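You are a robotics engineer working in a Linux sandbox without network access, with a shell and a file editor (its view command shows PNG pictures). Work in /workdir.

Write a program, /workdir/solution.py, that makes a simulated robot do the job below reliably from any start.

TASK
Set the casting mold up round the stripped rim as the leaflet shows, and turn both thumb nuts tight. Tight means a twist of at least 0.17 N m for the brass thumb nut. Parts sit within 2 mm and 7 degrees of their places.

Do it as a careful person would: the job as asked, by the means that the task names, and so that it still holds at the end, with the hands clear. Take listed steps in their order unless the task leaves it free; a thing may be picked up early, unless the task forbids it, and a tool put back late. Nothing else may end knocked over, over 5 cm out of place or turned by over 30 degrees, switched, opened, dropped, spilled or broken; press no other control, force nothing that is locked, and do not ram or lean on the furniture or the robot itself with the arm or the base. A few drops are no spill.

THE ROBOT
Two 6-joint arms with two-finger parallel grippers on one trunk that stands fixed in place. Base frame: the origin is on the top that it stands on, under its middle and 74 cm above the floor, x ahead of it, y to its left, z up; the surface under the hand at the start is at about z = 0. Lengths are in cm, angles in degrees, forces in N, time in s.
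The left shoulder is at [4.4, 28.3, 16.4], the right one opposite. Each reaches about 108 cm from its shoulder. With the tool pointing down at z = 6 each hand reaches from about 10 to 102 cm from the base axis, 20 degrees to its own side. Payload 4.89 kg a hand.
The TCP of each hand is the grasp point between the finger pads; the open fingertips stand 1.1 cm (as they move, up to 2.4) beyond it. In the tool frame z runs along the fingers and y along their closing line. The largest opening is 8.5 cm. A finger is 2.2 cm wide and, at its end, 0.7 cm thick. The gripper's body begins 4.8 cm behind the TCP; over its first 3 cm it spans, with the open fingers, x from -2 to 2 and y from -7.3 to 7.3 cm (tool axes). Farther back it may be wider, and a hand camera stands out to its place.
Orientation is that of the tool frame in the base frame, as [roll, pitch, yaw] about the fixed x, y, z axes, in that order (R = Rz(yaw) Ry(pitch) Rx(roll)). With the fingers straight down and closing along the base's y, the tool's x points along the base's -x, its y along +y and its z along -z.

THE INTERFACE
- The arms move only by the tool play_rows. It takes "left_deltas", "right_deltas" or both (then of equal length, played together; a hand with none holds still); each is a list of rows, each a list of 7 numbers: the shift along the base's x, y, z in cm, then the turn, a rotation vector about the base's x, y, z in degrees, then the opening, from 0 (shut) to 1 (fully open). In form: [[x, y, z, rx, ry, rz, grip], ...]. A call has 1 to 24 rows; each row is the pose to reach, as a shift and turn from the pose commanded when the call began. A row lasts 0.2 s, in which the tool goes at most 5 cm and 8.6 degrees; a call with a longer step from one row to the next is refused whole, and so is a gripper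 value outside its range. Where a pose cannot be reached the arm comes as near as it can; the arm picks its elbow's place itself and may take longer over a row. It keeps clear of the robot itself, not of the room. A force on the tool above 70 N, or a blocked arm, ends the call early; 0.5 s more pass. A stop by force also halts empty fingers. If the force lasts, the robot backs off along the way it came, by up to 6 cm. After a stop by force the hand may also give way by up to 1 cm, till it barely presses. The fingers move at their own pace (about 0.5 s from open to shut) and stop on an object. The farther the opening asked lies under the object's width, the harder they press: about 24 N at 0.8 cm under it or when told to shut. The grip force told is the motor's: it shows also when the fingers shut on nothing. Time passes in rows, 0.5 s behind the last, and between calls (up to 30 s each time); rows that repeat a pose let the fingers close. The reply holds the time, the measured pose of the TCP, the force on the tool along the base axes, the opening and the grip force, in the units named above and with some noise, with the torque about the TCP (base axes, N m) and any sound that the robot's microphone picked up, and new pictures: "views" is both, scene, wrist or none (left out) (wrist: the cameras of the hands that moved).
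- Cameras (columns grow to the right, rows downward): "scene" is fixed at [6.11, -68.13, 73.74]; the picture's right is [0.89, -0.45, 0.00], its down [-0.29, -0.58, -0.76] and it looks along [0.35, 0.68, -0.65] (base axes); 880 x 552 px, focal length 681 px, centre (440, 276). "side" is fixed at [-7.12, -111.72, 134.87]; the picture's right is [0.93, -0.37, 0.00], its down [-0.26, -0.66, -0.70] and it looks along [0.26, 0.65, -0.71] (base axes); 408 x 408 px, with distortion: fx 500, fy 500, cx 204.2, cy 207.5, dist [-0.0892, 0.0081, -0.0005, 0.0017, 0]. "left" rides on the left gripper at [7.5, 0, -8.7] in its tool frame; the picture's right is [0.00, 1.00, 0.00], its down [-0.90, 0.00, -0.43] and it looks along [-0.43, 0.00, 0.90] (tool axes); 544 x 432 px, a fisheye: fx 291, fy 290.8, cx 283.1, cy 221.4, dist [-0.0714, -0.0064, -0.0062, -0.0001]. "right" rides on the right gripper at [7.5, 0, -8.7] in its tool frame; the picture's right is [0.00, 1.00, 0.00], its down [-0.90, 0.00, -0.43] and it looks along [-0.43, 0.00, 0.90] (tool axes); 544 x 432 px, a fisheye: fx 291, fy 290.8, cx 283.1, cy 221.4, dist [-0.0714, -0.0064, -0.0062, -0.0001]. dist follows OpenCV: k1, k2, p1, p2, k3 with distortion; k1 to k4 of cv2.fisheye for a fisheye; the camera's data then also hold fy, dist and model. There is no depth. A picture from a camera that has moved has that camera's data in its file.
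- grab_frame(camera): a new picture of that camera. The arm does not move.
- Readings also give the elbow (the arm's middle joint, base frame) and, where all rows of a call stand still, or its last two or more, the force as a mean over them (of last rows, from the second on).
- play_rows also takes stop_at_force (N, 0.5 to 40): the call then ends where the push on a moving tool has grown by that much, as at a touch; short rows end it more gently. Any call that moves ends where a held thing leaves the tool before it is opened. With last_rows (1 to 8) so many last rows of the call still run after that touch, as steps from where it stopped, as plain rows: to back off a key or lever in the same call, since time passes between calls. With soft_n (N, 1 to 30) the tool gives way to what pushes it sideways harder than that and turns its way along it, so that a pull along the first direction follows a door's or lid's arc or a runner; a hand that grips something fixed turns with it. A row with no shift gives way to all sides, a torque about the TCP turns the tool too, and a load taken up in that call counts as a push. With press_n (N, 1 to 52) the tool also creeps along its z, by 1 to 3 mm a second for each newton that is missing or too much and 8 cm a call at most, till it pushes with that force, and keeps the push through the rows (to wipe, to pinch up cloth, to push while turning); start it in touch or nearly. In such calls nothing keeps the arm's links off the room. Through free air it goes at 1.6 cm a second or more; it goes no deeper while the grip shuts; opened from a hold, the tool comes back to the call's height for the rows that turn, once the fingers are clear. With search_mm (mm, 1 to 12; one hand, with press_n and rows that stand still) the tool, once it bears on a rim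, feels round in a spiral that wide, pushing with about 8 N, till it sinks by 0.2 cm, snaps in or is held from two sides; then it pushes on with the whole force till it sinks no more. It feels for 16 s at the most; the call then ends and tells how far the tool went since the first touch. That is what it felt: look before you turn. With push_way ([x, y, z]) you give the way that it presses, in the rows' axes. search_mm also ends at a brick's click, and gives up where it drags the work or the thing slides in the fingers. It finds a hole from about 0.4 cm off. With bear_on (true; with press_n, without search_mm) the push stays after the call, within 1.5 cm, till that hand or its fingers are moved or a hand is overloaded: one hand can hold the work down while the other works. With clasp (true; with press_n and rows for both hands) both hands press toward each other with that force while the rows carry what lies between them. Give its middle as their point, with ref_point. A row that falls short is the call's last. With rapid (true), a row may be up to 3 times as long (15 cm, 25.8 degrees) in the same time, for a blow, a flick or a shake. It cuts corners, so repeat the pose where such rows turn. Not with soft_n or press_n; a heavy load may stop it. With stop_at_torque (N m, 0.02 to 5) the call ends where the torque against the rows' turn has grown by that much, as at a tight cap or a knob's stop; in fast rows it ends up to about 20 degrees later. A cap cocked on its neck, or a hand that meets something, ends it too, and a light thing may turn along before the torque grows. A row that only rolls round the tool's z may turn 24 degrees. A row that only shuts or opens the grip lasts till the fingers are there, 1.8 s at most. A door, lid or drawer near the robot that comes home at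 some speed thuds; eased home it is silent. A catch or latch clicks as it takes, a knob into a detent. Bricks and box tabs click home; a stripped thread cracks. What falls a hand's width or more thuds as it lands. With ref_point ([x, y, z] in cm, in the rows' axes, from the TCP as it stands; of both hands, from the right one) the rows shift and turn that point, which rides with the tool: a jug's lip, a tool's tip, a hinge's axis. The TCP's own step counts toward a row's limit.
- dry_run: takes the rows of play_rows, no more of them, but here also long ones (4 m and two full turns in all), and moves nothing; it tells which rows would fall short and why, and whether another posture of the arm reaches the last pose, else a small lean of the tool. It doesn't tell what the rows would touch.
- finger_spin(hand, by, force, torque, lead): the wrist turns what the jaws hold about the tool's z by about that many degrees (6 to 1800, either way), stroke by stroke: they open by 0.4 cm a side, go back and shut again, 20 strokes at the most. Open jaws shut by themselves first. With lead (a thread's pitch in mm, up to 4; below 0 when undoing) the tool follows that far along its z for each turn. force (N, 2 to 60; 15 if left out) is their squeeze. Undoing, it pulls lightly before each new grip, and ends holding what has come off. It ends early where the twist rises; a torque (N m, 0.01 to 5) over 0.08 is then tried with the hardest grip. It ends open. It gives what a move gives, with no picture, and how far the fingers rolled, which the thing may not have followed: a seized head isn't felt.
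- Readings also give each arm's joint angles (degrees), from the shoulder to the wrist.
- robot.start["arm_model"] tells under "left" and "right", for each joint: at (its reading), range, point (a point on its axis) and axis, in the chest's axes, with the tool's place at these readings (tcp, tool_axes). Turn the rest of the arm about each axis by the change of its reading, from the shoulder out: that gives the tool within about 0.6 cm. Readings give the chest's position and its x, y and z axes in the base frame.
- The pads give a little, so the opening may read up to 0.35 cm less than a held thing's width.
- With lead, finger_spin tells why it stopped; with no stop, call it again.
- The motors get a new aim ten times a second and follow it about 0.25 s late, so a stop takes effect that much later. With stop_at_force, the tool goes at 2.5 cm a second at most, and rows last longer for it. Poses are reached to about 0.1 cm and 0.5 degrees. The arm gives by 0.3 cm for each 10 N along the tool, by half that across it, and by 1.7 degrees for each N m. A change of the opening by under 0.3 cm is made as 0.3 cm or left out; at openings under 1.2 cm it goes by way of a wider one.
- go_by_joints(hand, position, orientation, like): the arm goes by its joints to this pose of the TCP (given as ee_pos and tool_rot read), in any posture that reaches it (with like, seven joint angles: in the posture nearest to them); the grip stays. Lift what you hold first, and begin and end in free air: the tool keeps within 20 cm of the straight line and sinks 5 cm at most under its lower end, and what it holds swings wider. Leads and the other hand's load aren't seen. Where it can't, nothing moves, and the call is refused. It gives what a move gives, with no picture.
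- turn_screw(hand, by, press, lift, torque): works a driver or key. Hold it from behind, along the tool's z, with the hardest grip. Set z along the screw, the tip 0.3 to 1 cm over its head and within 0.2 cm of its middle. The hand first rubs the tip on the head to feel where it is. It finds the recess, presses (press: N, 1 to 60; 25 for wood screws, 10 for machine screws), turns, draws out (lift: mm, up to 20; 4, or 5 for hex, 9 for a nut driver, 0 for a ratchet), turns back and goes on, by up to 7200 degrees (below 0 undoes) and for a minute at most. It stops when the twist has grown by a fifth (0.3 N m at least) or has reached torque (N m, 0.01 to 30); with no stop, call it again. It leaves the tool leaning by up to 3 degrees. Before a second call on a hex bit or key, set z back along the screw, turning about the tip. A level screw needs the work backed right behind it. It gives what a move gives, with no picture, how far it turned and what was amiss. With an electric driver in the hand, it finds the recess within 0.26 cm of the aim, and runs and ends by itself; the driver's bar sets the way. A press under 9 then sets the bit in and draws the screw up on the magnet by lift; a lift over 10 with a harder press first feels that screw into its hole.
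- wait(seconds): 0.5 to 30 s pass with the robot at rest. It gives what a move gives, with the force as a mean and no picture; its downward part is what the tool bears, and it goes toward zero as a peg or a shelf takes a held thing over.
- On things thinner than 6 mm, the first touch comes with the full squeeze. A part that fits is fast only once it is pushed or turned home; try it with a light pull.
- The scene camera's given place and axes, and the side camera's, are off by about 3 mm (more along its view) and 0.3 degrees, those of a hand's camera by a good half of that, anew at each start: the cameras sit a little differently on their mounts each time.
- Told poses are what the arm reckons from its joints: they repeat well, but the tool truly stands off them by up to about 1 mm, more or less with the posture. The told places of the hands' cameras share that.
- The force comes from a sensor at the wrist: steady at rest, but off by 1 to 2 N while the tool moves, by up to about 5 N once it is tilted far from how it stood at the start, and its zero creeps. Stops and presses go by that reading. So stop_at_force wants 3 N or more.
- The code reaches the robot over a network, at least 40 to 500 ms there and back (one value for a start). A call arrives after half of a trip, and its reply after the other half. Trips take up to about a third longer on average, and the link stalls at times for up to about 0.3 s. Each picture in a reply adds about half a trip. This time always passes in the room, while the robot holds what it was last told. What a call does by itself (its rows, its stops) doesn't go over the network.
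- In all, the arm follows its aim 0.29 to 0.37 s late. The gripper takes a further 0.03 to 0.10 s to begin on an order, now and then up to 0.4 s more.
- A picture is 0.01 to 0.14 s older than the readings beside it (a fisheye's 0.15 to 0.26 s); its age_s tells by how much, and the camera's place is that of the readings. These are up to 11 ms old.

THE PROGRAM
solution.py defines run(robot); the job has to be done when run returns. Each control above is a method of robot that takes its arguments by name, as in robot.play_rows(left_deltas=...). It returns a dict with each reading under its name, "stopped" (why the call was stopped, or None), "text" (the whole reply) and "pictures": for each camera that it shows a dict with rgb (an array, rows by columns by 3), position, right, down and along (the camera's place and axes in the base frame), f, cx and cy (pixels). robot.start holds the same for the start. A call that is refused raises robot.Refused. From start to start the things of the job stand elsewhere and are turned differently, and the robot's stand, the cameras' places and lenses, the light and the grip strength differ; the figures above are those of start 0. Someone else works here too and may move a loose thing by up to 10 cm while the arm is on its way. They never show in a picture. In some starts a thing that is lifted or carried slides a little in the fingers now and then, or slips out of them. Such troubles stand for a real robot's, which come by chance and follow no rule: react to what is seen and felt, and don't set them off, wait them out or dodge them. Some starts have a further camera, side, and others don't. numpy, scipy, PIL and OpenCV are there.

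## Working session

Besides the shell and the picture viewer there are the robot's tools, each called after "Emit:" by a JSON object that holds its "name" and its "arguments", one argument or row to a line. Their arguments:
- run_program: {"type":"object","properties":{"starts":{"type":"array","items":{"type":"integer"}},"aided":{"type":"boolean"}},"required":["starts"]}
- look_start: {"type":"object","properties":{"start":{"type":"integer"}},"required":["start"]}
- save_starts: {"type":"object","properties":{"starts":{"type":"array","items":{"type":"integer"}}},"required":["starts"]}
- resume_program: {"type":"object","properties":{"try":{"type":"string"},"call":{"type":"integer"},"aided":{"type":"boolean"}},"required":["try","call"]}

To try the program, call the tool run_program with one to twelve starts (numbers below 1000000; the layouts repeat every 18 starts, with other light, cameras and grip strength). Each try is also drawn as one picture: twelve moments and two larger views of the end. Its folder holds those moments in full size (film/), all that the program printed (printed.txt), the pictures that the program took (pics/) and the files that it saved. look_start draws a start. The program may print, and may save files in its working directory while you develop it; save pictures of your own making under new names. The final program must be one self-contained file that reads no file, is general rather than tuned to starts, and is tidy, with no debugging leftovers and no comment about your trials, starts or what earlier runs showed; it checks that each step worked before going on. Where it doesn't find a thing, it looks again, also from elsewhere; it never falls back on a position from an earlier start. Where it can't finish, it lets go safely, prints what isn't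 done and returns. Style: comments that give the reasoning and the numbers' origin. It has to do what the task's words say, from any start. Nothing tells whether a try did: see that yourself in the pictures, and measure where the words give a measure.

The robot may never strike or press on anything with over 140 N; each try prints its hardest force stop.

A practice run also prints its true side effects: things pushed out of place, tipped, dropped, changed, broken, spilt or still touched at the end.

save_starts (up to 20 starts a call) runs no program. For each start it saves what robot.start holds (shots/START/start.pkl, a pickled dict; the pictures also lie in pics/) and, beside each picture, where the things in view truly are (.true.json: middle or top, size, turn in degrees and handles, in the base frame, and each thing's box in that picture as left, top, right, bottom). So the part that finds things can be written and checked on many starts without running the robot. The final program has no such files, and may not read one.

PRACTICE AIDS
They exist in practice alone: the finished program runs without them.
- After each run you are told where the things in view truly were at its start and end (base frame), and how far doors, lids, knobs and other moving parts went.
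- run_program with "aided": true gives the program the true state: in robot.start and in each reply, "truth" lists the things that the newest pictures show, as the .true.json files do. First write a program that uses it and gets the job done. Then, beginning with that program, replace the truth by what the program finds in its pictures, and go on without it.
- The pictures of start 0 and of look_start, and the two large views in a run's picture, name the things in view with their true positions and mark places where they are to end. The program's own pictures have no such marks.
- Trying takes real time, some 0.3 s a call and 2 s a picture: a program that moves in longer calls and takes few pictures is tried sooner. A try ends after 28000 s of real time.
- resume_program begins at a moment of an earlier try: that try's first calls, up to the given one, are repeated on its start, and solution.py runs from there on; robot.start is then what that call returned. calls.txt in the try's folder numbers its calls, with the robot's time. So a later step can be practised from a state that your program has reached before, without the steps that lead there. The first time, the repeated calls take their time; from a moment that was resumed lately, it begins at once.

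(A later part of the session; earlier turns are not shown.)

```bash
cd /workdir && sed -n 1,250p src/h_job.py
```

```text
# ---------------------------------------------------------------------------
# The job. One hand works at a time; the other is swung out of its way.
# ---------------------------------------------------------------------------

# From 29 cm up a camera covers about 30 by 60 cm, so these stops show each place three times or more.
SURVEY = (40, 22), (28, 12), (38, 2), (28, -10), (40, -16), (36, -32), (28, -24)
# Glare or a bad angle would spoil a second round like the first, so each has its own shift and height.
ROUNDS = (0, 0, 29), (-6, 4, 25), (2, -4, 25)
# 0.17 N m is asked. The pads slip on a nut at 0.25 to 0.6, by the gripper's strength, so the first twist can
# always be felt. As the wrist's reading swings by 0.05, the nut is then taken on as far toward the second as it goes.
SNUG, TIGHT = 0.2, 0.4
PITCH = 1.0         # mm, of the M6 studs
TRIES = 14          # looks at one part; each leads to one move with it


class Job:
    def __init__(self, robot):
        readings = dict(robot.start)
        self.hand, self.idle = Hand(robot, "left", readings), Hand(robot, "right", readings)
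        self.bench = Bench()
        self.load = None        # the held part, with its pose in the tool's axes
        self.hold = None        # how it was taken
        self.failed = []        # the tool's poses in which taking a part went wrong
        self.rounds = itertools.cycle(ROUNDS)
        self.twisted = {}       # for each nut that has been turned, whether the wrist felt it go tight

    # --- Moving and looking ------------------------------------------------------

    def room(self, pose, limit, opening, but=None, stretch=1.0, load=None):
        """The clearance of hand, wrist and load with the tool at that pose."""
        movers = [gripper(pose, opening), self.hand.wrist(pose)]
        movers += [Body(load.shape, pose @ load.pose)] if load else []
        sides = self.bench.sides if angle(pose.R[:, 2], -Z) > 20 else []
        return clearance(movers, self.bench.things(but) + sides, limit, stretch)

    def route(self, goal):
        """Up, across and down, no higher than it takes to pass 1.5 cm clear of everything.
        The hand goes across upright, since its wrist sweeps far out when it leans."""
        hand = self.hand
        if apart(goal.t, hand.aim.t) < 0.5 and np.linalg.norm(turn_vector(goal.R @ hand.aim.R.T)) < 4:
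            return (goal,)
        opening = hand.width if self.load else max(hand.width, hand.opening)
        for height in (*np.arange(goal.t[2], HIGH, 1.0), HIGH):
            start, end = hand.aim.at_height(max(height, hand.aim.t[2])), goal.at_height(height)
            corners = start, hand.upright(start), hand.upright(end), end
            poses = [pose for leg in zip(corners, corners[1:]) for pose in hand.way(*leg, 2.0)]
            if all(self.room(pose, 1.5, opening, load=self.load) >= 1.5 for pose in poses[::-1]):
                break
        return *corners, goal

    def look_from(self, pose):
        """Take a picture from that pose, or from the nearest that is free and in reach."""
        hand = self.hand
        inward = ((35, 0, 0) - pose.t) * (1, 1, 0)
        for share in (0, 0.1, 0.2, 0.35, 0.5):
            there = hand.reachable(pose.shifted(share * inward))
            while self.bench.base and there.t[2] < HIGH and self.room(there, 2.0, FULL_OPEN) < 2.0:
                there = there.shifted(Z)
            if hand.reaches(there):
                return hand.look(*(self.route(there) if self.bench.base else [there]))
        raise Trouble(f"the {hand.name} hand can't get there to look")

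    def look_at(self, body, turned=0):
        """Three pictures from a triangle over the body, so that no edge lies along all lines between them."""
        hand = self.hand
        hand.opening = FULL_OPEN
        roll = np.clip(hand.roll(hand.aim), -100, 100)
        yaw = hand.bearing(body.middle) + roll - np.copysign(turned, roll)
        above = Pose(body.middle, pointing(yaw)).at_height(max(body.points()[:, 2].max() + 7, 11))
        poses = [above @ Pose((x, y, 0)) for x, y in ((0, -7), (-8, 0), (0, 7))]
        if apart(poses[2].t, hand.aim.t) < apart(poses[0].t, hand.aim.t):
            poses.reverse()
        return [self.look_from(pose) for pose in poses]

    def change_hands(self):
        self.hand.swing_to(PARKED)
        self.hand, self.idle = self.idle, self.hand
        self.hand.swing_to(0)

    # --- Getting to know the table -------------------------------------------------

    def survey(self):
        hand, bench = self.hand, self.bench
        hand.opening = FULL_OPEN
        stops = at_height(SURVEY, 0) + next(self.rounds)
        hand.move(hand.reachable(hand.aim.at_height(max(hand.aim.t[2], stops[0, 2]))))
        views = [self.look_from(Pose(stop, pointing(0))) for stop in stops]
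        bench.find_fixtures(views)
        if not hand.mount:
            self.calibrate()
            for view in views:
                view.pose = view.told @ hand.mount
            bench.find_fixtures(views)
        if CONFIG.get("survey only"): raise Stop  # DEBUG
        bench.find_parts(views)
        log_bench(bench)  # DEBUG

    def calibrate(self):
        """The camera may sit 0.2 cm off its told place. Seen with the hand turned five ways, the base must stay
        where it is, and that tells the error. Each picture is fitted before the next, so none starts far off."""
        hand, bench, views, mount = self.hand, self.bench, [], Pose()
        hand.opening = FULL_OPEN
        base, others = Body(BASE, bench.base.pose), bench.things(bench.base)
        sight = turn(-(CAMERA_TILT - 5) * Y) @ Z        # a little over the fingers
        for yaw, lean in ((0, 0), (50, 0), (-60, 0), (-90, 25), (-130, -15)):
            R = pointing(hand.side * yaw, lean)
            views.append(self.look_from(Pose(base.pose(3 * Z) - R @ (CAMERA_AT + 22 * sight), R)))
            for view in views:
                view.pose = view.told @ mount
            # The board's height is known, and tells how far the camera sits along its view.
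            base.pose = levelled(base.pose).at_height(BOARD_THICK)
            mount = mount @ fit(views, [base], [FLAT * (1, 1, 0.02, 1, 1, 1)], others, WIDE,
                                view_slack=ARM, mount_slack=MOUNT)
        share = support(views, base, others).share
        log("mount", hand.name, show(mount), show(base.pose), "%.2f" % share)  # DEBUG
        if share < FOUND:
            bench.stale = True
            raise Trouble(f"the {hand.name} camera could not be checked on the base")
        hand.mount, bench.base = mount, base

    def candidate(self, step):
        """The loose part to use for a step: of two alike the nearer, which may also be in the other's way."""
        bench, shape = self.bench, STEPS[step][0]
        if bench.stale or not any(part.shape is shape for part in bench.loose):
            self.survey()
        parts = [part for part in bench.loose if part.shape is shape]
        if not parts:
            bench.refuted = []
            raise Trouble("it is nowhere in sight")
        return min(parts, key=lambda part: apart(part.middle, bench.seat(step).middle))

    def inspect(self, step, part):
        """Look at a part from close by, and follow it if it has rolled on or been moved."""
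        bench, shape, misses = self.bench, part.shape, 0
        for _ in range(4):
            if self.idle.serves(part.middle) and not self.hand.serves(part.middle):
                self.change_hands()
            if not self.hand.mount:
                self.calibrate()
            views = self.look_at(part, 70 * misses)
            at_mold = bench.base.distance(part.middle[None] * (1, 1, 0) + Z, 2) < 2
            if at_mold:
                bench.measure(views, bench.loose, ARM)
            seats = [bench.seat(step, height) for height in (0, 0.6) if at_mold]
            bench.loose.remove(part)
            found = bench.find(shape, views, around(part.middle, 12 + shape.size[0] / 2),
                               [(seats, SEATED), ([part], FREE)])
            # On its side, the rim hardly shows its faces from above; it keeps the way round that it had.
            if found and shape is RIM and 60 < found.pose.tilt < 120 and found.pose.R[:, 2] @ part.pose.R[:, 2] < -0.7:
                found, = flipped(found, [180 * X])
            misses += not found
            if misses == 2:
                break
            bench.loose.append(found or part)
            if found and apart(found.middle, part.middle) < 2.5:
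                if at_mold:
                    bench.review(views)
                return found
            part = found or part
        bench.refuted.append((shape, part.middle))
        bench.stale = True
        raise Trouble("it is not where it was seen")

    # --- Picking up and putting down ---------------------------------------------------

    def approach(self, hold):
        """From where the hand comes down: with the fingertips over the part, sliding past the faces to be gripped."""
        closing = hold.tool.R[:, 1]
        up = unit(Z - closing * closing[2])
        lowest = hold.tool(Z * fingertip(hold.width))[2] - np.abs(hold.tool.R[2, :2]) @ (1.1, hold.width / 2 + 1)
        return hold.tool.shifted(up * max(hold.part.points()[:, 2].max() + 0.6 - lowest, 1) / up[2])

    def usable(self, holds, part, least=0.1):
        """The holds with room for the hand, each with the opening to come with; the roomiest and best first.
        Under the fingertips a quarter of the gap will do."""
        hand, rated = self.hand, []
        for hold in holds[:400]:
            if abs(hand.roll(hold.tool)) > 160:
                continue
            for spare in (1.0, 0.5):
                opening = opening_for(hold.width, spare)
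                gap = min(self.room(hold.tool, 0.5, width, part, 4.0) for width in (opening, hold.width))
                if gap > least:
                    break
            else:
                continue
            way = hand.way(hold.tool, self.approach(hold), 1.2)
            if (clearance([gripper(hold.tool, hold.width + 0.5)], [part or hold.part], 0.1) > 0.05
                    and all(self.room(pose, 0.2, opening, part) > least for pose in way)):
                tried = sum(np.linalg.norm(pose(2 * (Y + Z)) - hold.tool(2 * (Y + Z))) < 0.7 for pose in self.failed)
                turning = abs(hand.roll(hold.tool) - hand.roll(hand.aim)) / 4000
                rated.append((hold.drawback - gap - 0.6 * spare + tried + turning, hold, opening))
            if len(rated) == 24:
                break
        return [rest for _, *rest in sorted(rated, key=lambda entry: entry[0])]

    def first_in_reach(self, holds, part, least=0.1):
        return next(((hold, opening) for hold, opening in self.usable(holds, part, least)[:8]
                     if self.hand.reaches(self.approach(hold), hold.tool)), None)

    def choose_hold(self, part):
        """The hold that gets the part furthest on. In a tight place the fingers may have to brush past things."""
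        for least, holds in ((least, holds) for least in (0.1, -0.2) for holds in ways_on(part)):
            if choice := self.first_in_reach(holds, part, least):
                return choice

    def pushes(self, part):
        """Strokes with the shut fingers that take a part into the open, as (from, to), the best first."""
        bench, points, shifts = self.bench, part.points(), []
        along = heading(max(part.pose.R.T, key=lambda axis: np.ptp(points @ (axis * (1, 1, 0)))))
        for yaw in range(0, 360, 30):
            way, ends = turn((along + yaw) * Z) @ X, []
            # A flat side that is pushed aslant goes its own way.
            aslant = yaw % 90 > 0 and part.shape not in ROUND
            for length in range(1, 15):
                moved = Body(part.shape, part.pose.shifted(length * way + 0.15 * Z))
                if clearance([moved], bench.things(part), 0, 20) < -0.1:
                    break
                # A finger needs 2 cm beside the part.
                free = np.minimum(bench.gaps(moved.points(), part), 2).mean()
                ends.append((0.02 * length + 0.01 * apart(moved.middle, bench.base.middle) + aslant - free, length))
            shifts += [(*min(ends[2:]), way)] if ends[2:] else []
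        for _, length, way in sorted(shifts, key=lambda shift: shift[0]):
            R = min((pointing(heading(way) + side) for side in (90, -90)),
                    key=lambda R: abs(self.hand.roll(Pose(part.middle, R))))
            # Pushed low and in line with its middle, it neither tips nor swings round.
            for point in sorted(points, key=lambda p: abs(np.cross(p - part.middle, way)[2]) + p[2] + (p @ way) / 2):
                start = Pose(point - 2 * way + Z * (fingertip(0) - 0.25), R)
                stroke = [start.shifted(s * way) for s in range(length + 2)]
                if (all(clearance([gripper(start.shifted(z * Z), 0)], [part], 0.3) >= 0.3 for z in (0, 2, 4))
                        and all(self.room(pose, 0.2, 0, part, 2.0) >= 0.2 for pose in stroke)):
                    yield start, stroke[-1]
                    break

    def nudge(self, part):
        """Push a part that can't be taken to where it can; one that leans on something then falls flat."""
        hand = self.hand
        for start, end in self.pushes(part):
            over = start.at_height(part.points()[:, 2].max() + 1 + fingertip(0))
            if hand.reaches(over, start, end):
                log("  nudge", show(start), show(end))  # DEBUG
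                hand.opening = 0
                hand.move(*self.route(over), settle=2)
                if not hand.feel((start, 0.3)):
                    hand.feel((end, 0.3))
                part.pose = part.pose.shifted((hand.aim.t - start.t) * (1, 1, 0))
                back = hand.aim.shifted(0.5 * unit(start.t - end.t))
                return hand.move(back, back.at_height(over.t[2]))
        if self.idle.serves(part.middle):
            self.change_hands()
```

```bash
cd /workdir && sed -n 250,490p src/h_job.py; cat src/z_debug.py
```

```text
            self.change_hands()
        raise Trouble("the hand can't get at it")

    def pick(self, part, hold, opening):
        hand, approach = self.hand, self.approach(hold)
        self.failed.append(hold.tool)
        hand.opening = opening
        hand.move(*self.route(approach), settle=1)
        # A touch just short of the goal is the board's edge or the like under a fingertip; the hold is still good.
        may_lack = 0.45 if part.shape in ROUND else 0.2
        if hand.feel((hold.tool, 0.3)) and np.linalg.norm(hand.pose.t - hold.tool.t) > may_lack:
            hand.move(approach)
            raise Trouble("a finger met something on the way down")
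        # 0.8 under the width gives the full grip, and on nothing the fingers don't swing down into the table.
        hand.set_opening(max(hold.width - 0.9, 0))
        log("  grip", hand.name, show(hand.pose), "width", hold.width, hand.width, hand.read("contact_force"), "up", hold.up)  # DEBUG
        # The pads square the part up and centre it between them; the rest of the hand's error stays.
        error = hand.pose.inv() @ hold.tool
        held = Pose(error.t * (1, 0, 1), turn(turn_vector(error.R) * Y)) @ hold.tool.inv() @ hold.part.pose
        # No part weighs 3 N, so one that takes 8 N to lift is caught in something.
        lifted = hand.aim.shifted(unit(approach.t - hold.tool.t))
        if abs(hand.width - hold.width) > 0.25 or (hand.feel((lifted, 0.4), force=8) and self.gripping(hold)):
            hand.set_opening(opening)
            hand.move(approach)
            raise Trouble("the fingers didn't get it")
        self.failed.pop()
        self.bench.loose.remove(part)
        self.load, self.hold = Body(part.shape, held), hold
        self.check_load()

    def gripping(self, hold):
        return abs(self.hand.width - hold.width) < 0.3

    def check_load(self):
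        if not self.gripping(self.hold):
            raise Trouble("it slipped out of the fingers")

    def let_go(self):
        """Open a little, note where the part is, and draw the fingers up clear of it."""
        hand = self.hand
        part = Body(self.load.shape, hand.pose @ self.load.pose)
        hand.set_opening(opening_for(self.hold.width, 0.6))
        self.load = None
        self.bench.loose.append(part)
        hand.move(self.approach(self.hold._replace(tool=hand.aim, part=part)).shifted(Z))

    def free_spots(self):
        """Places on the board, those in the open and near the hand first, 4 cm apart."""
        bench, hand = self.bench, self.hand
        spots = at_height(np.mgrid[TABLE[0]:TABLE[1], TABLE[2]:TABLE[3]].reshape(2, -1).T, 0)
        reach = np.linalg.norm(spots[:, :2] - hand.pivot, axis=1)
        spots = spots[(bench.board.shape.solids[0].distance(spots, 10) < -3.5) & (reach > 32) & (reach < 65)]
        merits = np.minimum(bench.gaps(spots), 8) - 0.04 * np.linalg.norm(spots - hand.aim.t, axis=1)
        chosen = []
        for spot in spots[np.argsort(-merits)]:
            if len(chosen) < 14 and all(apart(spot, other) >= 4 for other in chosen):
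                chosen.append(spot)
        return chosen

    def put_down(self, up):
        """Put the held part on a free spot of the board, with its direction up pointing up,
        and if possible turned so that the hand can take it on from there."""
        hand, load, bench = self.hand, self.load, self.bench
        R = hand.aim.R @ load.pose.R
        opening = opening_for(self.hold.width)
        turns = [turn(yaw * Z) @ swing(R @ up, Z) @ R for yaw in sorted(range(-150, 181, 30), key=abs)]
        rank = [tuple(other) for other in KINDS[load.shape].ups].index(tuple(up))
        for picky, spot, R in itertools.product((True, False), self.free_spots(), turns):
            part = resting(load.shape, R, spot, BOARD_THICK)
            goal = part.pose @ load.pose.inv()
            over = goal.shifted(1.5 * Z)
            if (abs(hand.roll(goal)) > 160 or clearance([part], bench.things(bench.board), 1.0, 2.0) < 1.0
                    or self.room(goal.shifted(0.6 * Z), 0.8, opening, bench.board) < 0.8
                    or not hand.reaches(goal.shifted(5 * Z), goal)):
                continue
            if picky and not self.first_in_reach(next(itertools.islice(ways_on(part), rank, None))[:8], None):
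                continue
            log("  put down", show(part.pose), "tool", show(goal), "picky", picky)  # DEBUG
            hand.move(*self.route(over))
            self.check_load()
            # Slowly at the end: it may hang lower than it was taken, and a fingertip may touch first.
            hand.feel((goal.shifted(0.8 * Z), 0.2), (goal.shifted(-0.3 * Z), 0.06), force=3)
            log("  touched at %.2f" % (hand.pose.t[2] - goal.t[2]), hand.width, hand.read("contact_force"))  # DEBUG
            return self.let_go()
        raise Trouble("there is no room to put it down")

    # --- Building ------------------------------------------------------------------------

    def tool_at(self, step, yaw):
        """The tool's pose with the held part in its seat, turned by yaw."""
        return self.bench.seat(step).pose @ level(0, 0, 0, yaw) @ self.load.pose.inv()

    def choose_yaw(self, step):
        """How to turn the part in its seat so that the fingers have room, and hide least of the base."""
        hand, shape, options = self.hand, self.load.shape, []
        for yaw in ANY if shape in ROUND else (0,) if shape is PLATE else (0, 180):
            pose = self.tool_at(step, yaw).shifted(Z * (KINDS[shape].rest + 0.15))
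            gap = min(self.room(pose, 0.5, opening, stretch=4.0) for opening in (hand.width, opening_for(hand.width)))
            drawback = (0.005 * apart(pose(CAMERA_AT), self.bench.base.middle) + 10 * (abs(hand.roll(pose)) > 160)
                        + abs(hand.roll(pose) - hand.roll(hand.aim)) / 4000)
            options.append((drawback - gap, yaw))
        return min(options)[1]

    def line_up(self, step, yaw):
        """Hold the part 1.2 cm over where it would first touch. One picture then shows both the base and how the
        part sits in the fingers, in which it may have slid down. Returns the tool's pose at the seat."""
        hand, shape = self.hand, self.load.shape
        for _ in range(3):
            hover = self.tool_at(step, yaw).shifted(Z * (KINDS[shape].entry + 1.2))
            view = hand.look(*self.route(hover))
            self.check_load()
            parts = [Body(shape, hand.pose @ self.load.pose.shifted(slid * Z)) for slid in (0, 0.35, 0.7, 1.05)]
            # The pads leave it no play across them; it can only shift and swing between them.
            for part in parts:
                fit([view], [part], [np.array([0.06, 0.04, 0.15, 0.2, 1.2, 0.3])], (), FINE, hand.pose.R)
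            supports = [support([view], part) for part in parts]
            best = np.argmax([found.margin + 2 * (k == 0) for k, found in enumerate(supports)])
            before = self.load.middle  # DEBUG
            if supports[best].share > 0.4:
                self.load.pose = hand.pose.inv() @ parts[best].pose
            log("  in hand", view.number, (self.load.middle - before).round(2), "tilt %.1f" % (hand.pose @ self.load.pose).tilt, ["%d/%d" % found for found in supports])  # DEBUG
            self.bench.measure([view], [Body(shape, hand.pose @ self.load.pose), *self.bench.loose])
            goal = self.tool_at(step, yaw)
            if apart(goal.t, hover.t) < 0.3:
                return goal
        raise Trouble("it could not be lined up")

    def insert(self, step):
        """Lower the held part into its seat and let go. Its play is about 0.05 cm, no more than the arm's
        scatter, so where it catches on the way in, the hand feels round for the hole."""
        hand, kind = self.hand, KINDS[self.load.shape]
        yaw = self.choose_yaw(step)
        for _ in range(2):
            goal = self.line_up(step, yaw)
            legs = [(kind.entry + 0.3, 0.2), (kind.entry - 0.35, 0.1), (kind.rest + 0.4, 0.3), (kind.rest - 0.3, 0.1)]
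            hand.feel(*((goal.shifted(z * Z), pace) for z, pace in (legs if kind.entry - kind.rest > 1 else legs[::3])))
            short = lambda: hand.pose.t[2] - goal.t[2] - kind.rest
            log("  down", (goal.R.T @ (hand.pose.t - goal.t)).round(2), "short %.2f" % short(), show(hand.pose))  # DEBUG
            caught = short() < 0.2 or (self.gripping(self.hold) and hand.search())
            log("  search", (goal.R.T @ (hand.pose.t - goal.t)).round(2), "short %.2f" % short(), caught, hand.width) if "search" in LOG["last"] else 0  # DEBUG
            # Whether it really sits is seen afterwards.
            if caught or short() < max(0.35, (kind.entry - kind.rest) / 2) or not self.gripping(self.hold):
                return self.let_go()
            hand.move(hand.aim.at_height(goal.t[2] + kind.entry + 1.2))
        raise Trouble("it doesn't go into its place")

    def tighten(self, step, nut):
        """Run a nut down its stud, six turns, and on until the wrist feels the twist."""
        hand, kind = self.hand, KINDS[NUT]
        seat = self.bench.seat(step).pose.t
        lowest = Pose(seat + Z * (kind.tip + fingertip(kind.width)), pointing(hand.bearing(seat)))
        grasp = lowest.shifted(Z * (nut.pose.t[2] - seat[2]))

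        def turn_to(torque, degrees, **options):
            twist = hand.spin(by=degrees, lead=PITCH, torque=torque, **options)
            # The hand wanders by 0.1 cm a call and would drag the mold along, so it is set back over the stud.
            hand.move(lowest.at_height(max(hand.aim.t[2], lowest.t[2])))
            return twist >= SNUG

        hand.opening = opening_for(kind.width)
        hand.move(*self.route(grasp.shifted(2.5 * Z)), settle=1)
        if hand.feel((grasp, 0.3)):
            raise Trouble("a finger met something on the way down")
        # A call makes about three turns. Pads that slip evenly tell nothing, so the nut is then tried once more.
        for _ in range(4):
            self.twisted[step] = turn_to(SNUG, 1080) and (turn_to(TIGHT, 450, force=60) or turn_to(SNUG, 60))
            if self.twisted[step]:
                break
        hand.move(hand.aim.shifted(3 * Z))

    def advance(self, step):
        """Look at the step's part, and either find the step done or make the next move with it."""
        part = self.inspect(step, self.candidate(step))
        height, twisted = self.bench.over_seat(step, part), self.twisted.get(step)
        log("  part", show(part.pose), "over seat %.2f" % height)  # DEBUG
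        if height < 0.3 and (part.shape is not NUT or twisted):
            self.bench.accept(step, part)
        # A nut that was turned and hasn't gone down has missed its thread, and is put on afresh.
        # One that was felt to go tight must not be pulled at, whatever the pictures say.
        elif part.shape is NUT and (height < (0.9 if twisted is None else 0.3)
                                    or (twisted and apart(part.middle, self.bench.seat(step).middle) < 0.5)):
            self.tighten(step, part)
        elif choice := self.choose_hold(part):
            self.twisted.pop(step, None)
            self.pick(part, *choice)
            if self.hold.up is None:
                self.insert(step)
            else:
                self.put_down(self.hold.up)
        else:
            self.nudge(part)

    # --- The whole -------------------------------------------------------------------------

    def free_hand(self):
        """After trouble: put down what is still held, or note where it fell from, and get the hand up."""
        hand = self.hand
        if self.load and self.gripping(self.hold):
            part = Body(self.load.shape, hand.pose @ self.load.pose)
            ups = KINDS[part.shape].ups
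            self.put_down(ups[0] if self.hold.up is None else min(ups, key=lambda up: angle(part.pose.R @ up, Z)))
        elif self.load:
            self.bench.loose.append(Body(self.load.shape, hand.pose @ self.load.pose))
            self.load = None
        hand.move(hand.aim.at_height(max(hand.aim.t[2], 16)))

    def run(self):
        names = [KINDS[shape].name for shape, _ in STEPS]
        to_do = lambda: [step for step in range(len(STEPS)) if step not in self.bench.placed]
        tries, troubles, troubled = collections.Counter(), collections.Counter(), False
        log_start(self)  # DEBUG
        while to_do() and tries[step := to_do()[0]] < TRIES:
            tries[step] += 1
            try:
                log_step(self, step, names[step])  # DEBUG
                if troubled:
                    self.free_hand()
                self.idle.swing_to(PARKED)
                troubled = False
                self.advance(step)
            except Trouble as trouble:
                print(f"{names[step]}: {trouble}")
                troubled = True
                # When things keep going wrong, something else may have been taken for the part.
                troubles[step] += 1
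                self.bench.stale |= troubles[step] % 3 == 0
        try:
            self.free_hand()
            log_end(self)  # DEBUG
            for hand in (self.hand, self.idle):
                hand.swing_to(0)
        except Trouble as trouble:
            print(f"leaving the work: {trouble}")
        print("Not done: " + ", ".join(names[step] for step in to_do()) if to_do()
              else "The mold is set up and both nuts are tight.")


def run(robot):
    Job(robot).run()


import os, pickle, time, warnings; warnings.simplefilter('ignore', UserWarning)  # DEBUG
LOG = {"n": 0, "calls": 0, "t0": time.process_time(), "last": ""}  # DEBUG
CONFIG = {}  # DEBUG
def log(*a): print(*a, flush=True, file=open("log.txt", "a") if CONFIG.get("file") else None)  # DEBUG
def log_call(hand, control, arguments, reply):  # DEBUG
    if control == "dry_run":  # DEBUG
        if "fall short" in reply["text"]: print("   dry", hand.name, np.round(list(arguments.values())[0][-1], 0), reply["text"][:200].replace("\n", " "), file=open("trace.txt", "a"))  # DEBUG
        return  # DEBUG
    LOG["calls"] += 1; LOG["clock"] = reply["clock"]; LOG["last"] = " ".join(arguments)  # DEBUG
    with open("trace.txt", "a") as f: print(LOG["calls"], reply["clock"], hand.name, control, {k: (len(v) if "deltas" in k else v) for k, v in arguments.items()}, show(hand.pose), hand.width, hand.read("contact_force"), [l[:300] for l in reply["text"].split("\n") if not l.startswith(("left_", "right_", "left j", "right j", "chest", "truth", "clock"))], file=f)  # DEBUG
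def log_view(hand, view):  # DEBUG
    LOG["n"] += 1; view.number = LOG["n"]; m = hand.mount or Pose()  # DEBUG
    pickle.dump(dict(rgb=view.image.astype(np.uint8), told=(view.told.t, view.told.R), mount=(m.t, m.R), hand=hand.name, grippers=[(hand.width, hand.pose.t, hand.pose.R)], truth=hand.readings.get("truth"), focal=view.focal, centre=view.centre, bend=view.bend, clock=LOG["clock"]), open("v%03d.pkl" % LOG["n"], "wb"))  # DEBUG
def show(p):  # DEBUG
    return "(%.2f %.2f %.2f | %.1f %.1f %.1f)" % (*p.t, *Rotation.from_matrix(p.R).as_euler("xyz", degrees=True))  # DEBUG
SHAPES = {k: v for k, v in dict(globals()).items() if isinstance(v, Shape)}  # DEBUG
def shape_name(s): return next((k for k, v in SHAPES.items() if v is s), None)  # DEBUG
def log_bench(b):  # DEBUG
    log("bench base", show(b.base.pose), "stand", b.stand and show(b.stand.pose), "leaflet", b.leaflet and show(b.leaflet.pose), "board x %.1f" % b.board.points()[:, 0].min())  # DEBUG
    log("  ", "; ".join("%s %.1f %.1f" % (shape_name(p.shape), *p.middle[:2]) + (" t%.0f" % p.pose.tilt) * bool(p.pose.tilt > 5) for p in b.loose))  # DEBUG
    if CONFIG.get("survey only"): raise Stop  # DEBUG
GUESSES = []  # DEBUG
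def log_guess(part, *a): GUESSES.append((*a, part))  # DEBUG
def log_fits(shape, views, fits):  # DEBUG
    if len(views) < 5 and not CONFIG.get("quiet"):  # DEBUG
        best = sorted(GUESSES, key=lambda g: -g[0])[:1]  # DEBUG
        log("  find", views[0].number, shape_name(shape), "guesses", len(GUESSES), ["%.2f/%.2f%s t%.0f" % (f.merit, f.share, "free" * (f.slack is FREE), f.part.pose.tilt) for f in sorted(fits, key=lambda f: -f.merit)[:3]] or ["none: %.2f %.2f col %.2f bad %d flat %d" % g[:5] for g in best])  # DEBUG
    if not CONFIG.get("keep"): GUESSES.clear()  # DEBUG
def dump_state(job):  # DEBUG
    b = job.bench; P = lambda p: p and (p.t, p.R); B = lambda x: x and (shape_name(x.shape), P(x.pose))  # DEBUG
    return dict(hand=job.hand.name, hands={h.name: (P(h.mount), P(h.aim), h.opening) for h in (job.hand, job.idle)}, board=b.board and b.board.shape.solids[0].points[:8], leaflet=B(b.leaflet), base=B(b.base), stand=B(b.stand), loose=[B(x) for x in b.loose], placed={k: P(p) for k, p in b.placed.items()}, load=B(job.load), view=LOG["n"], twisted=job.twisted, stale=b.stale, calls=LOG["calls"])  # DEBUG
def load_bench(b, d):  # DEBUG
    B = lambda x: x and Body(SHAPES[x[0]], Pose(*x[1]))  # DEBUG
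    b.board = block(d["board"][:4, :2], -1, BOARD_THICK, 0.5); b.stale = d.get("stale", False)  # DEBUG
    b.sides = surroundings(b.board)  # DEBUG
    b.leaflet, b.base, b.stand, b.loose = B(d["leaflet"]), B(d["base"]), B(d["stand"]), [B(x) for x in d["loose"]]  # DEBUG
    b.placed = {k: Pose(*p) for k, p in d["placed"].items()} if isinstance(d["placed"], dict) else {k: Pose(*p) for k, (s, p) in enumerate(d["placed"])}  # DEBUG
def load_state(job, d):  # DEBUG
    if job.hand.name != d["hand"]: job.hand, job.idle = job.idle, job.hand  # DEBUG
    for h in (job.hand, job.idle):  # DEBUG
        m, a, h.opening = d["hands"][h.name]; h.mount, h.aim = m and Pose(*m), Pose(*a)  # DEBUG
    load_bench(job.bench, d); job.twisted = d.get("twisted", {})  # DEBUG
    if d["load"]: job.bench.loose.append(Body(SHAPES[d["load"][0]], job.hand.pose @ Pose(*d["load"][1])))  # DEBUG
def log_step(job, step, what):  # DEBUG
    if step >= CONFIG.get("last", 99) or LOG.get("clock", 0) > CONFIG.get("limit", 2600): raise Stop  # DEBUG
    log("==", step, what, "clock", LOG.get("clock"), "view", LOG["n"], "cpu %.0f" % (time.process_time() - LOG["t0"]))  # DEBUG
    pickle.dump(dump_state(job), open("state_%03d.pkl" % LOG["n"], "wb"))  # DEBUG
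def log_start(job):  # DEBUG
    if CONFIG.get("state"): load_state(job, pickle.load(open(CONFIG["state"], "rb")))  # DEBUG
    start = int("".join(c for c in os.getcwd().split("start")[-1] if c.isdigit()) or 0)  # DEBUG
    drops = list(CONFIG.get("drops", {}).get(start, ())); rng = np.random.default_rng(start); line_up = job.line_up  # DEBUG
    def dropping(step, yaw):  # DEBUG
        if step not in drops: return line_up(step, yaw)  # DEBUG
        drops.remove(step); hand = job.hand; grip = hand.opening  # DEBUG
        a, _, _, b, c = job.route(job.tool_at(step, yaw).shifted(Z * (KINDS[job.load.shape].entry + 1.2))); hand.move(a)  # DEBUG
        poses = hand.way(a, b, 4.2)[:22]; cut = int(rng.uniform(*CONFIG.get("cut", (0.3, 1.0))) * len(poses)); rows = hand.rows((poses + poses[-1:] * 2)[:cut + 3])  # DEBUG
        for r in rows[hand.name + "_deltas"][cut:]: r[6] = min(1, (job.hold.width + 0.8) / FULL_OPEN)  # DEBUG
        hand.call("play_rows", **rows); hand.aim = hand.pose; log("  INJECTED DROP at", show(hand.pose)); job.hold = job.hold._replace(width=-5)  # DEBUG
        raise Trouble("dropped on purpose")  # DEBUG
    job.line_up = dropping  # DEBUG
def log_end(job):  # DEBUG
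    hand = job.hand  # DEBUG
    for step in (10, 11) if CONFIG.get("undo") and len(job.bench.placed) == 12 else ():  # DEBUG
        at = job.bench.seat(step).pose.t + Z * (0.45 + fingertip(2.4)); grasp = Pose(at, pointing(hand.bearing(at))); hand.opening = 3.4  # DEBUG
        hand.move(*job.route(grasp.shifted(2.5 * Z)), settle=1); hand.feel((grasp, 0.3))  # DEBUG
        def torque(): return np.array([hand.call("wait", seconds=0.5) and hand.read("ft_torque")[2] for _ in range(5)])  # DEBUG
        zero = torque(); log("UNDO zero", zero.round(3)); zero = zero.mean(); hand.set_opening(0)  # DEBUG
        def state():  # DEBUG
            hand.move(hand.aim, settle=1, picture=True); t = hand.readings.get("truth") or []  # DEBUG
            nut = min((x for x in t if "nut" in x["name"]), key=lambda x: apart(np.array(x["centre"]), at), default={}); base = next((x for x in t if "mold base" in x["name"]), {})  # DEBUG
            T = torque(); return "%.1f: T%.3f+-%.3f nut %s base %s" % (wrap(yaw_and_lean(hand.pose.R)[0] - yaw_and_lean(grasp.R)[0]), T.mean() - zero, T.std(), nut.get("yaw"), base.get("yaw"))  # DEBUG
        log("UNDO", step, "force", hand.read("grip_force"), state())  # DEBUG
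        for a in CONFIG["undo"][step - 10]:  # DEBUG
            hand.move(grasp.turned(turn(a * Z), at)); log("UNDO   ", a, state())  # DEBUG
        hand.set_opening(3.6); hand.move(hand.aim.shifted(4 * Z))  # DEBUG
def log_flip(shape, ways, merits):  # DEBUG
    if CONFIG.get("flips"): log("    flip", shape_name(shape), [(int(w.pose.tilt), round(float(w.points()[:, 2].min()), 2), round(float(m), 1)) for w, m in zip(ways, merits)])  # DEBUG
def log_walls(shares):  # DEBUG
    if CONFIG.get("walls"): print("%.2f/%.2f" % tuple(shares), end=" ")  # DEBUG
class Stop(Exception): pass  # DEBUG
whole_run = run  # DEBUG
def run(robot):  # DEBUG
    CONFIG["file"] = 1; globals()["print"] = lambda *a, _p=print, **k: (_p(*a, **k), k or log(*a))  # DEBUG
    try: whole_run(robot)  # DEBUG
    except Stop: print("STOPPED BY DEBUG LIMIT")  # DEBUG
```

```bash
cd /workdir && cat src/e_bench.py; cat dev/brief.sh dev/sum.sh
```

```text
# ---------------------------------------------------------------------------
# What is known of the table, and how it is learned from pictures
# ---------------------------------------------------------------------------

TABLE = 7, 57, -48, 44      # the part of the table that is searched: x from, to, y from, to
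FOUND, SURE = 0.5, 0.7      # shares of a thing's edges that must show to take it as found, and to look no further

# The slack of a thing that stands flat where it was measured, or only about there;
# of a part that is more or less down in its seat; and of one that may lean on something.
NEAR = np.array([0.2, 0.2, 0.05, 0.12, 0.12, 1.0])
FLAT = np.array([0.8, 0.8, 0.05, 0.1, 0.1, 10])
SEATED = np.array([0.1, 0.1, 0.2, 2, 2, 1])
FREE = np.array([0.6, 0.6, 0.6, 8, 8, 8])


class Trouble(Exception):
    """A step didn't go as it should; it may be tried again."""


class Fit(typing.NamedTuple):
    merit: float
    share: float
    slack: np.ndarray
    part: Body


def levelled(pose):
    return Pose(pose.t, turn(heading(pose.R[:, 0]) * Z))


def around(point, reach):
    return point[0] - reach, point[0] + reach, point[1] - reach, point[1] + reach


def surroundings(board):
    """What isn't measured: things lie beyond the board's ends, and the room's wall stands behind its 54 cm."""
    (near, right, _), (_, left, _) = board.points().min(0), board.points().max(0)
    return [block(rectangle(10, 80, left + 2, left + 42), 0, 15, 5.0),
            block(rectangle(10, 80, right - 1, right - 41), 0, 15, 5.0),
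            block(rectangle(near + 54, near + 90, -100, 100), 0, 100, 20.0)]


def walls_in(stand, views):
    """The walls that are seen in the stand's slots."""
    found = []
    for y in STAND_SLOTS:
        walls = [Body(shape, stand.pose @ level(0, y, STAND_FLOOR)) for shape in WALLS]
        for wall in walls:
            fit(views, [wall], [NEAR], [stand], FINE)
        shares = [support(views, wall, [stand]).share for wall in walls]
        log_walls(shares)  # DEBUG
        if max(shares) > FOUND + 0.05:
            found.append(walls[np.argmax(shares)])
    return found


class Bench:
    def __init__(self):
        self.board = self.leaflet = self.base = self.stand = None
        self.sides = []         # the room round the board
        self.loose = []         # parts that aren't known to be in place
        self.placed = {}        # for each step that is done, its part's pose in the base's axes
        self.refuted = []       # (shape, point) where a close look showed no such part
        self.stale = True       # the whole table has to be looked over

    def built(self):
        return {step: Body(STEPS[step][0], self.base.pose @ pose) for step, pose in self.placed.items()}

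    def things(self, but=None):
        things = [self.board, self.leaflet, self.base, self.stand, *self.loose, *self.built().values()]
        return [thing for thing in things if thing and thing is not but]

    def floors(self, point):
        """The heights of what lies under a point, or within 0.4 cm of that."""
        rays = unit(at_height(np.vstack([(0, 0), polygon(0, 0, 0.4, 6)]), -100))
        ranges = np.min([thing.entry(point + 100 * Z, rays) for thing in self.things()], 0)
        return {round(max(point[2] + 100 - distance, 0), 1) for distance in ranges}

    def gaps(self, points, but=None):
        """For each point, about how far the nearest thing on the board is, as seen from above."""
        return np.min([solid.distance(thing.pose.inv()(at_height(points[:, :2], thing.pose(solid.middle)[2])), 100)
                       for thing in self.things(but) if thing is not self.board for solid in thing.shape.solids], 0)

    def seat(self, step, height=0.0):
        """A step's part in its place. The pins go with the plate, which has a little play in the base."""
        shape, pose = STEPS[step]
        if shape in ON_PINS:
            pose = self.placed.get(0, STEPS[0][1]) @ pose.shifted(-SLAB_TOP * Z)
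        return Body(shape, self.base.pose @ pose.shifted(height * Z))

    def over_seat(self, step, part):
        """How high the part stands over its seat; infinite if it is beside that, or askew.
        One that has missed its pin or slots is at least 0.6 cm off, one way or another."""
        seat = self.seat(step)
        off = part.middle - seat.middle
        askew = part.pose.tilt if part.shape in ROUND else min(
            np.linalg.norm(turn_vector(twin.pose.R @ seat.pose.R.T))
            for twin in ([part] if part.shape is PLATE else twins(part)))
        return abs(off[2]) if np.hypot(*off[:2]) < 0.25 and askew < 5 else np.inf

    def accept(self, step, part):
        self.loose.remove(part)
        seat = STEPS[step][1]
        measured = levelled(self.base.pose.inv() @ part.pose).at_height(seat.t[2])
        self.placed[step] = measured if part.shape is PLATE else seat

    # --- The base, the stand, the board and the leaflet -------------------------

    def find_fixtures(self, views):
        low = TopView(views, TABLE, BOARD_THICK, 0.2)
        self.board = low.board()
        self.sides = surroundings(self.board)
        top = TopView(views, TABLE, BOARD_THICK + SLAB_TOP, 0.2)
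        # The base is alike at both ends; these turns put the cone's end to the right, as the leaflet shows it.
        bases = self.fixtures(views, BASE, top.matches(BASE, range(-180, 0, 4))[:3])
        if not bases:
            raise Trouble("the mold's base is not in sight")
        self.base = bases[0]
        # The stand is nearly square, so it is also tried crosswise, and the walls in its slots decide.
        poses = top.matches(STAND, range(0, 180, 4))[:2]
        poses += top.matches(STAND, [heading(poses[0].R[:, 1])])[:1] if poses else []
        stands = self.fixtures(views, STAND, poses)
        self.stand = max(stands, key=lambda stand: len(walls_in(stand, views)), default=None)
        # The leaflet stands behind the work and faces the robot.
        self.leaflet = next((Body(LEAFLET, pose) for pose in low.matches(LEAFLET, range(-30, 31, 2))
                             if pose.t[0] > self.base.middle[0] + 5), None)

    def fixtures(self, views, shape, poses):
        """Those of these guesses at a thing on the board that fit, the best first."""
        found = {}
        for pose in poses:
            body = Body(shape, pose.at_height(BOARD_THICK))
            within = [Body(STEPS[step][0], body.pose @ seat) for step, seat in self.placed.items() if shape is BASE]
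            fit(views, [body], [FLAT], within)
            found[body] = support(views, body, within).share
        return sorted((body for body in found if found[body] > FOUND), key=found.get, reverse=True)

    def measure(self, views, others, view_slack=FIXED):
        """Measure the base afresh, since it stands loose, and the plate in it while its pins are needed."""
        base, built = Body(BASE, levelled(self.base.pose)), self.built()
        plate = [built.pop(0)] if 0 in built and len(built) < 4 else []
        others = [*built.values(), *others]
        fit(views, [base, *plate], [NEAR, *(NEAR * (0.5, 0.5, 1, 1, 1, 0.7) for _ in plate)], others,
            view_slack=view_slack)
        share = support(views, base, [*plate, *others]).share
        log("  base", views[0].number, show(base.pose), "%.2f" % share)  # DEBUG
        # A part that has fallen onto it may hide much of it.
        if share < 0.4:
            self.stale = True
            raise Trouble("the base is not where it was")
        self.base = base
        if plate:
            self.placed[0] = levelled(base.pose.inv() @ plate[0].pose).at_height(SLAB_TOP)

    # --- The parts -------------------------------------------------------------------

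    def rests(self, part, turns):
        """The part, turned in each of these ways, on each floor under it."""
        floors = self.floors(part.middle)
        return [resting(part.shape, R, part.middle, floor) for R in turns for floor in floors]

    def fitted(self, guess, slack, views):
        """Fit a guess; one that may lean is also tried resting flat. Gives the fits that could be true."""
        shape, others = guess.shape, [thing for thing in self.things() if thing is not self.leaflet]
        part = Body(shape, guess.pose)
        fit(views, [part], [slack], others)
        # Only the pins tell the plate's ends and sides apart, only lip and hub the rim's, only the collar a nut's.
        if shape in (PLATE, RIM, NUT):
            ways = flipped(part, 180 * np.array([0 * Z, X, Y, Z][:4 if shape is PLATE else 2]))
            merits = [support(views, way, others).margin + 3 * way.pose.R[2, 2] for way in ways]
            log_flip(shape, ways, merits)  # DEBUG
            part = ways[np.argmax(merits)]
        share, colour = support(views, part, others).share, colour_share(views, part, others)
        # It has to rest on something, and be sunk in nothing but the pins and studs that go into it.
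        # A big part may have shoved aside those that stand on the pins.
        firm = [other for other in others if shape in ROUND or other.shape not in ON_PINS]
        sunk = min(other.distance(part.points(), 0) for other in firm) < -0.45 or part.points()[:, 2].min() < -0.25
        afloat = clearance([part], others, 0.5) > 0.45
        refuted = any(shape is other and apart(point, part.middle) < 1.5 for other, point in self.refuted)
        # Parts mostly rest flat, and mostly upright; that decides between fits that are about as good.
        merit = share + 0.5 * colour + 0.1 * (slack is not FREE) + 0.03 * (part.pose.tilt < 5)
        log_guess(part, merit, share, colour, sunk + 2 * afloat, slack is not FREE)  # DEBUG
        # Clear edges may make up for a tinted colour. A white wall needs them anyway: glare on the wood's grain,
        # or its empty place on the white base, gives it a share of up to 0.55.
        if share > max(FOUND + 0.1 * (shape in WALLS), SURE - 0.6 * colour) and not (sunk or afloat or refuted):
            yield Fit(merit, share, slack, part)
        if slack is FREE:
            rank, twin, off = nearest_rest(part)
            R = swing(twin.pose.R @ KINDS[shape].ups[rank], Z) @ part.pose.R
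            for flat in self.rests(part, [R]) if off < 25 else ():
                yield from self.fitted(flat, FLAT, views)

    def guesses(self, shape, views, area):
        """Groups of guesses with their slack: first upright where the view from above shows the part's
        outline, then in any way where the pictures show its edges, and its colour."""
        things = self.things()
        if shape not in WALLS:
            top = TopView(views, area, max(shape.size[2], 1.6), 0.2)
            parts = [Body(shape, pose) for pose in top.matches(shape, [0] if shape in ROUND else range(0, 180, 4))]
            alike = [thing for thing in things if thing is self.leaflet or COLOURS.get(thing.shape) is COLOURS[shape]]
            parts = [part for part in parts if all(thing.distance(part.middle[None], 1) > 0.3 for thing in alike)]
            for part in parts[:3]:
                yield self.rests(part, [part.pose.R]), FREE
        traces = [Traces(view, shape, things) for view in views]
        turns = [turn(yaw * Z) @ swing(up, Z) for up in KINDS[shape].ups for yaw in range(0, 360, 30 if up[0] else 360)]
        yield poses_by_edges(shape, traces, area), FREE
        for blob in blobs(shape, traces, area):
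            parts = poses_by_colour(shape, traces, blob)
            if parts and shape in ROUND:
                # A small part's outline tells little of how it is turned.
                yield self.rests(parts[0], turns), FLAT
            yield parts, FREE

    def find(self, shape, views, area, hints=(), enough=SURE):
        """Measure a part that is none of the known things: by the hints, else anywhere in the area."""
        fits, rest = [], [view.without(self.things()) for view in views]
        for parts, slack in itertools.chain(hints, self.guesses(shape, rest, area)):
            fits += [fitted for part in parts for fitted in self.fitted(part, slack, rest)]
            if any(fitted.share > enough and fitted.slack is not FREE for fitted in fits):
                break
        log_fits(shape, views, fits)  # DEBUG
        if fits:
            _, _, slack, part = max(fits, key=lambda fitted: fitted.merit)
            fit(views, [part], [slack], self.things(self.leaflet), FINE, view_slack=ARM)
            return part

    def missing(self, shape):
        """How many parts of this shape are neither placed nor known to lie somewhere."""
        return sum(other is shape for other, _ in STEPS) - sum(thing.shape is shape for thing in self.things())

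    def find_parts(self, views):
        """Find, to about 0.3 cm, all parts that aren't placed.
        A small part fits into a big one of its colour, so the big ones go first."""
        self.loose = []
        for wall in walls_in(self.stand, views) if self.stand else ():
            if self.missing(wall.shape):
                self.loose.append(wall)
        for shape in (PLATE, FRAME, *WALLS, *ROUND):
            while self.missing(shape) and (part := self.find(shape, views, TABLE, enough=FOUND + 0.05)):
                self.loose.append(part)
        self.stale = False

    def review(self, views):
        """The pins are short, so a touch can knock a part off them. One that is seen to have left its seat counts
        as loose again. In its seat, a part shows 0.58 of its edges and 0.48 of its colour at the least."""
        for step, seat in self.built().items():
            if seat.shape not in ON_PINS:
                continue
            pose, part = self.placed.pop(step), self.seat(step)
            fit(views, [part], [SEATED], self.things())
            shown = support(views, part, self.things())
            if shown.seen > 40 and shown.share < 0.55:
                part = self.find(seat.shape, views, around(seat.middle, 12), [([seat], FREE)])
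                log("  review", step, shown, part and show(part.pose))  # DEBUG
            if part and np.linalg.norm(part.middle - self.seat(step).middle) > 0.4:
                self.loose.append(part)
            elif part or colour_share(views, seat, self.things()) > 0.25:
                self.placed[step] = pose
#!/bin/bash
# only the steps of a run that were not routine
bash /workdir/dev/sum.sh $1 | python3 -c "
import sys,re
for l in sys.stdin:
    l=l.rstrip()
    if l.startswith('---') or '<<' in l.replace('<<The mold is set up and both nuts are tight.>>','') or 'put(' in l or 'BASE' in l or 'False' in l or 'spin' in l or any(int(n)>4 for n in re.findall(r' F(\d+)',l)) or any(float(n)<0.7 for n in re.findall(r'F\d+\[[\d.]+/([\d.]+)',l)):
        if 'spin' in l and '<<n' not in l and 'put(' not in l: l=l.split(':')[0]+' '+l[l.index('spin'):].replace('spin','').replace('.0','').replace('<<The mold is set up and both nuts are tight.>>','')
        print(l[:400])"
#!/bin/bash
# compact log of a run: troubles, searches, put-downs, poor fits
for d in /workdir/runs/$1_start*; do echo "--- $(basename $d)"; python3 - $d <<'P'
import sys,re
out=[]
for l in open(sys.argv[1]+('/log.txt' if __import__('os').path.exists(sys.argv[1]+'/log.txt') else '/printed.txt')):
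    l=l.rstrip()
    if l.startswith('=='): out.append('\n'+' '.join(l.split()[1:3])[:9]+'@'+l.split('view ')[1].split()[0]+':')
    elif l.startswith('  find'):
        m=re.search(r"guesses (\d+) \['([^']*)'",l); out.append(' F%s[%s]'%(m.group(1),m.group(2)) if m else l)
    elif l.startswith('  base'):
        if float(l.split()[-1])<0.55: out.append(' BASE'+l.split()[-1])
    elif l.startswith('  part'):
        if 'inf' not in l: out.append(' over'+l.split()[-1])
        else: out.append(' at(%s)'%' '.join('%.1f'%float(x) for x in l.split('(')[1].split()[:3]))
    elif l.startswith('  grip'): out.append(' %s w%s'%(l.split()[1][0].upper(),l.split('width ')[1].split()[1])+('' if l.endswith('None') else ' up'+l.split('up ')[1].replace(' ','')))
    elif l.startswith('  in hand'): out.append(' hand'+re.sub(r' +',' ',l[l.index('['):l.index(']')+1]))
    elif l.startswith('  down'): out.append(' short'+l.split('short ')[1].split()[0])
    elif l.startswith('  search'): out.append(' SEARCH'+re.sub(r' +',' ',l[8:]))
    elif l.startswith('  spin'): out.append(' spin'+l.split()[1]+('T' if 'torque' in l else ''))
    elif l.startswith('  put down'): out.append(' put(%s)'%' '.join(l.split('(')[1].split()[:2]))
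    elif l.startswith('  touched'): out.append(' touch'+l.split()[2])
    elif l.startswith('bench'): out.append(' SURVEY')
    elif l.startswith('   '): pass
    elif l.startswith('mount'): out.append(' mount'+l.split()[-1])
    else: out.append(' <<%s>>'%l.strip()[:110])
txt=''.join(out).split('\n'); res=[]
for t in txt:
    if res and t.split('@')[0]==res[-1].split('@')[0] and '<<' not in res[-1]: res[-1]+=' |'+t.split(':',1)[1]
    else: res.append(t)
print('\n'.join(r for r in res if r and (len(sys.argv)>2 or True)))
P
done
```

```bash
cd /workdir && grep -n "frame" runs/027_start100/log.txt | head; grep -n -A12 "== 9 frame" runs/027_start100/log.txt | head -60; ls runs/027_start100 | head -20
```

```text
106:== 9 frame clock 501.6 view 75 cpu 41
109:frame: a finger met something on the way down
110:== 9 frame clock 519.3 view 78 cpu 42
118:== 9 frame clock 564.4 view 82 cpu 43
106:== 9 frame clock 501.6 view 75 cpu 41
107-  find 76 FRAME guesses 2 ['1.32/0.82 t0', '1.23/0.82free t0']
108-  part (40.51 -26.54 0.66 | -0.0 -0.0 2.4) over seat inf
109-frame: a finger met something on the way down
110:== 9 frame clock 519.3 view 78 cpu 42
111-  find 79 FRAME guesses 2 ['1.34/0.83 t0', '1.24/0.83free t0']
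112-  part (40.49 -26.50 0.66 | -0.0 0.1 2.3) over seat inf
113-  grip left (40.52 -26.49 2.10 | 180.0 0.0 -177.8) width 8.2 8.19 [-1.4  0.8  1.8] up None
114-  in hand 82 [ 0.08 -0.04  0.02] tilt 0.2 ['241/303', '192/305', '130/316', '132/320']
115-  base 82 (38.24 -4.14 0.68 | 0.0 0.0 -90.6) 0.80
116-  down [-0.03  0.02 -1.82] short 1.82 (38.18 -4.00 9.56 | 179.9 0.1 -90.8)
117-  search [-0.21  0.09  0.02] short -0.02 True 8.19
118:== 9 frame clock 564.4 view 82 cpu 43
119-  base 83 (38.22 -4.06 0.63 | -0.0 0.0 -91.0) 0.79
120-  find 83 FRAME guesses 2 ['1.39/0.91 t0', '1.39/0.91 t0']
121-  part (38.19 -3.99 6.28 | 0.1 -0.2 -91.5) over seat 0.04
122-== 10 nut clock 573.0 view 85 cpu 44
123-  find 86 NUT guesses 2 ['1.37/0.92 t0', '1.28/0.92free t1']
124-  part (22.64 -12.25 0.66 | 0.0 -0.0 0.0) over seat inf
125-  grip left (22.67 -12.23 3.39 | -180.0 -0.1 -143.1) width 2.4 2.44 [-0.4  0.1  0.9] up None
126-  in hand 89 [ 0.01 -0.03  0.01] tilt 0.2 ['64/92', '30/94', '35/101', '39/98']
127-  base 89 (38.21 -4.06 0.64 | 0.0 -0.0 -91.0) 0.82
128-  down [-0.01 -0.04 -1.09] short 0.49 (38.34 2.98 10.87 | 179.8 -0.1 -91.1)
129-  search [-0.01  0.04 -0.59] short -0.01 True 2.44
130-== 10 nut clock 607.6 view 89 cpu 45
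calls.txt
film
film.png
log.txt
pics
printed.txt
solution.py
state_000.pkl
state_016.pkl
state_019.pkl
state_023.pkl
state_026.pkl
state_030.pkl
state_033.pkl
state_037.pkl
state_040.pkl
state_044.pkl
state_047.pkl
state_051.pkl
state_054.pkl
```

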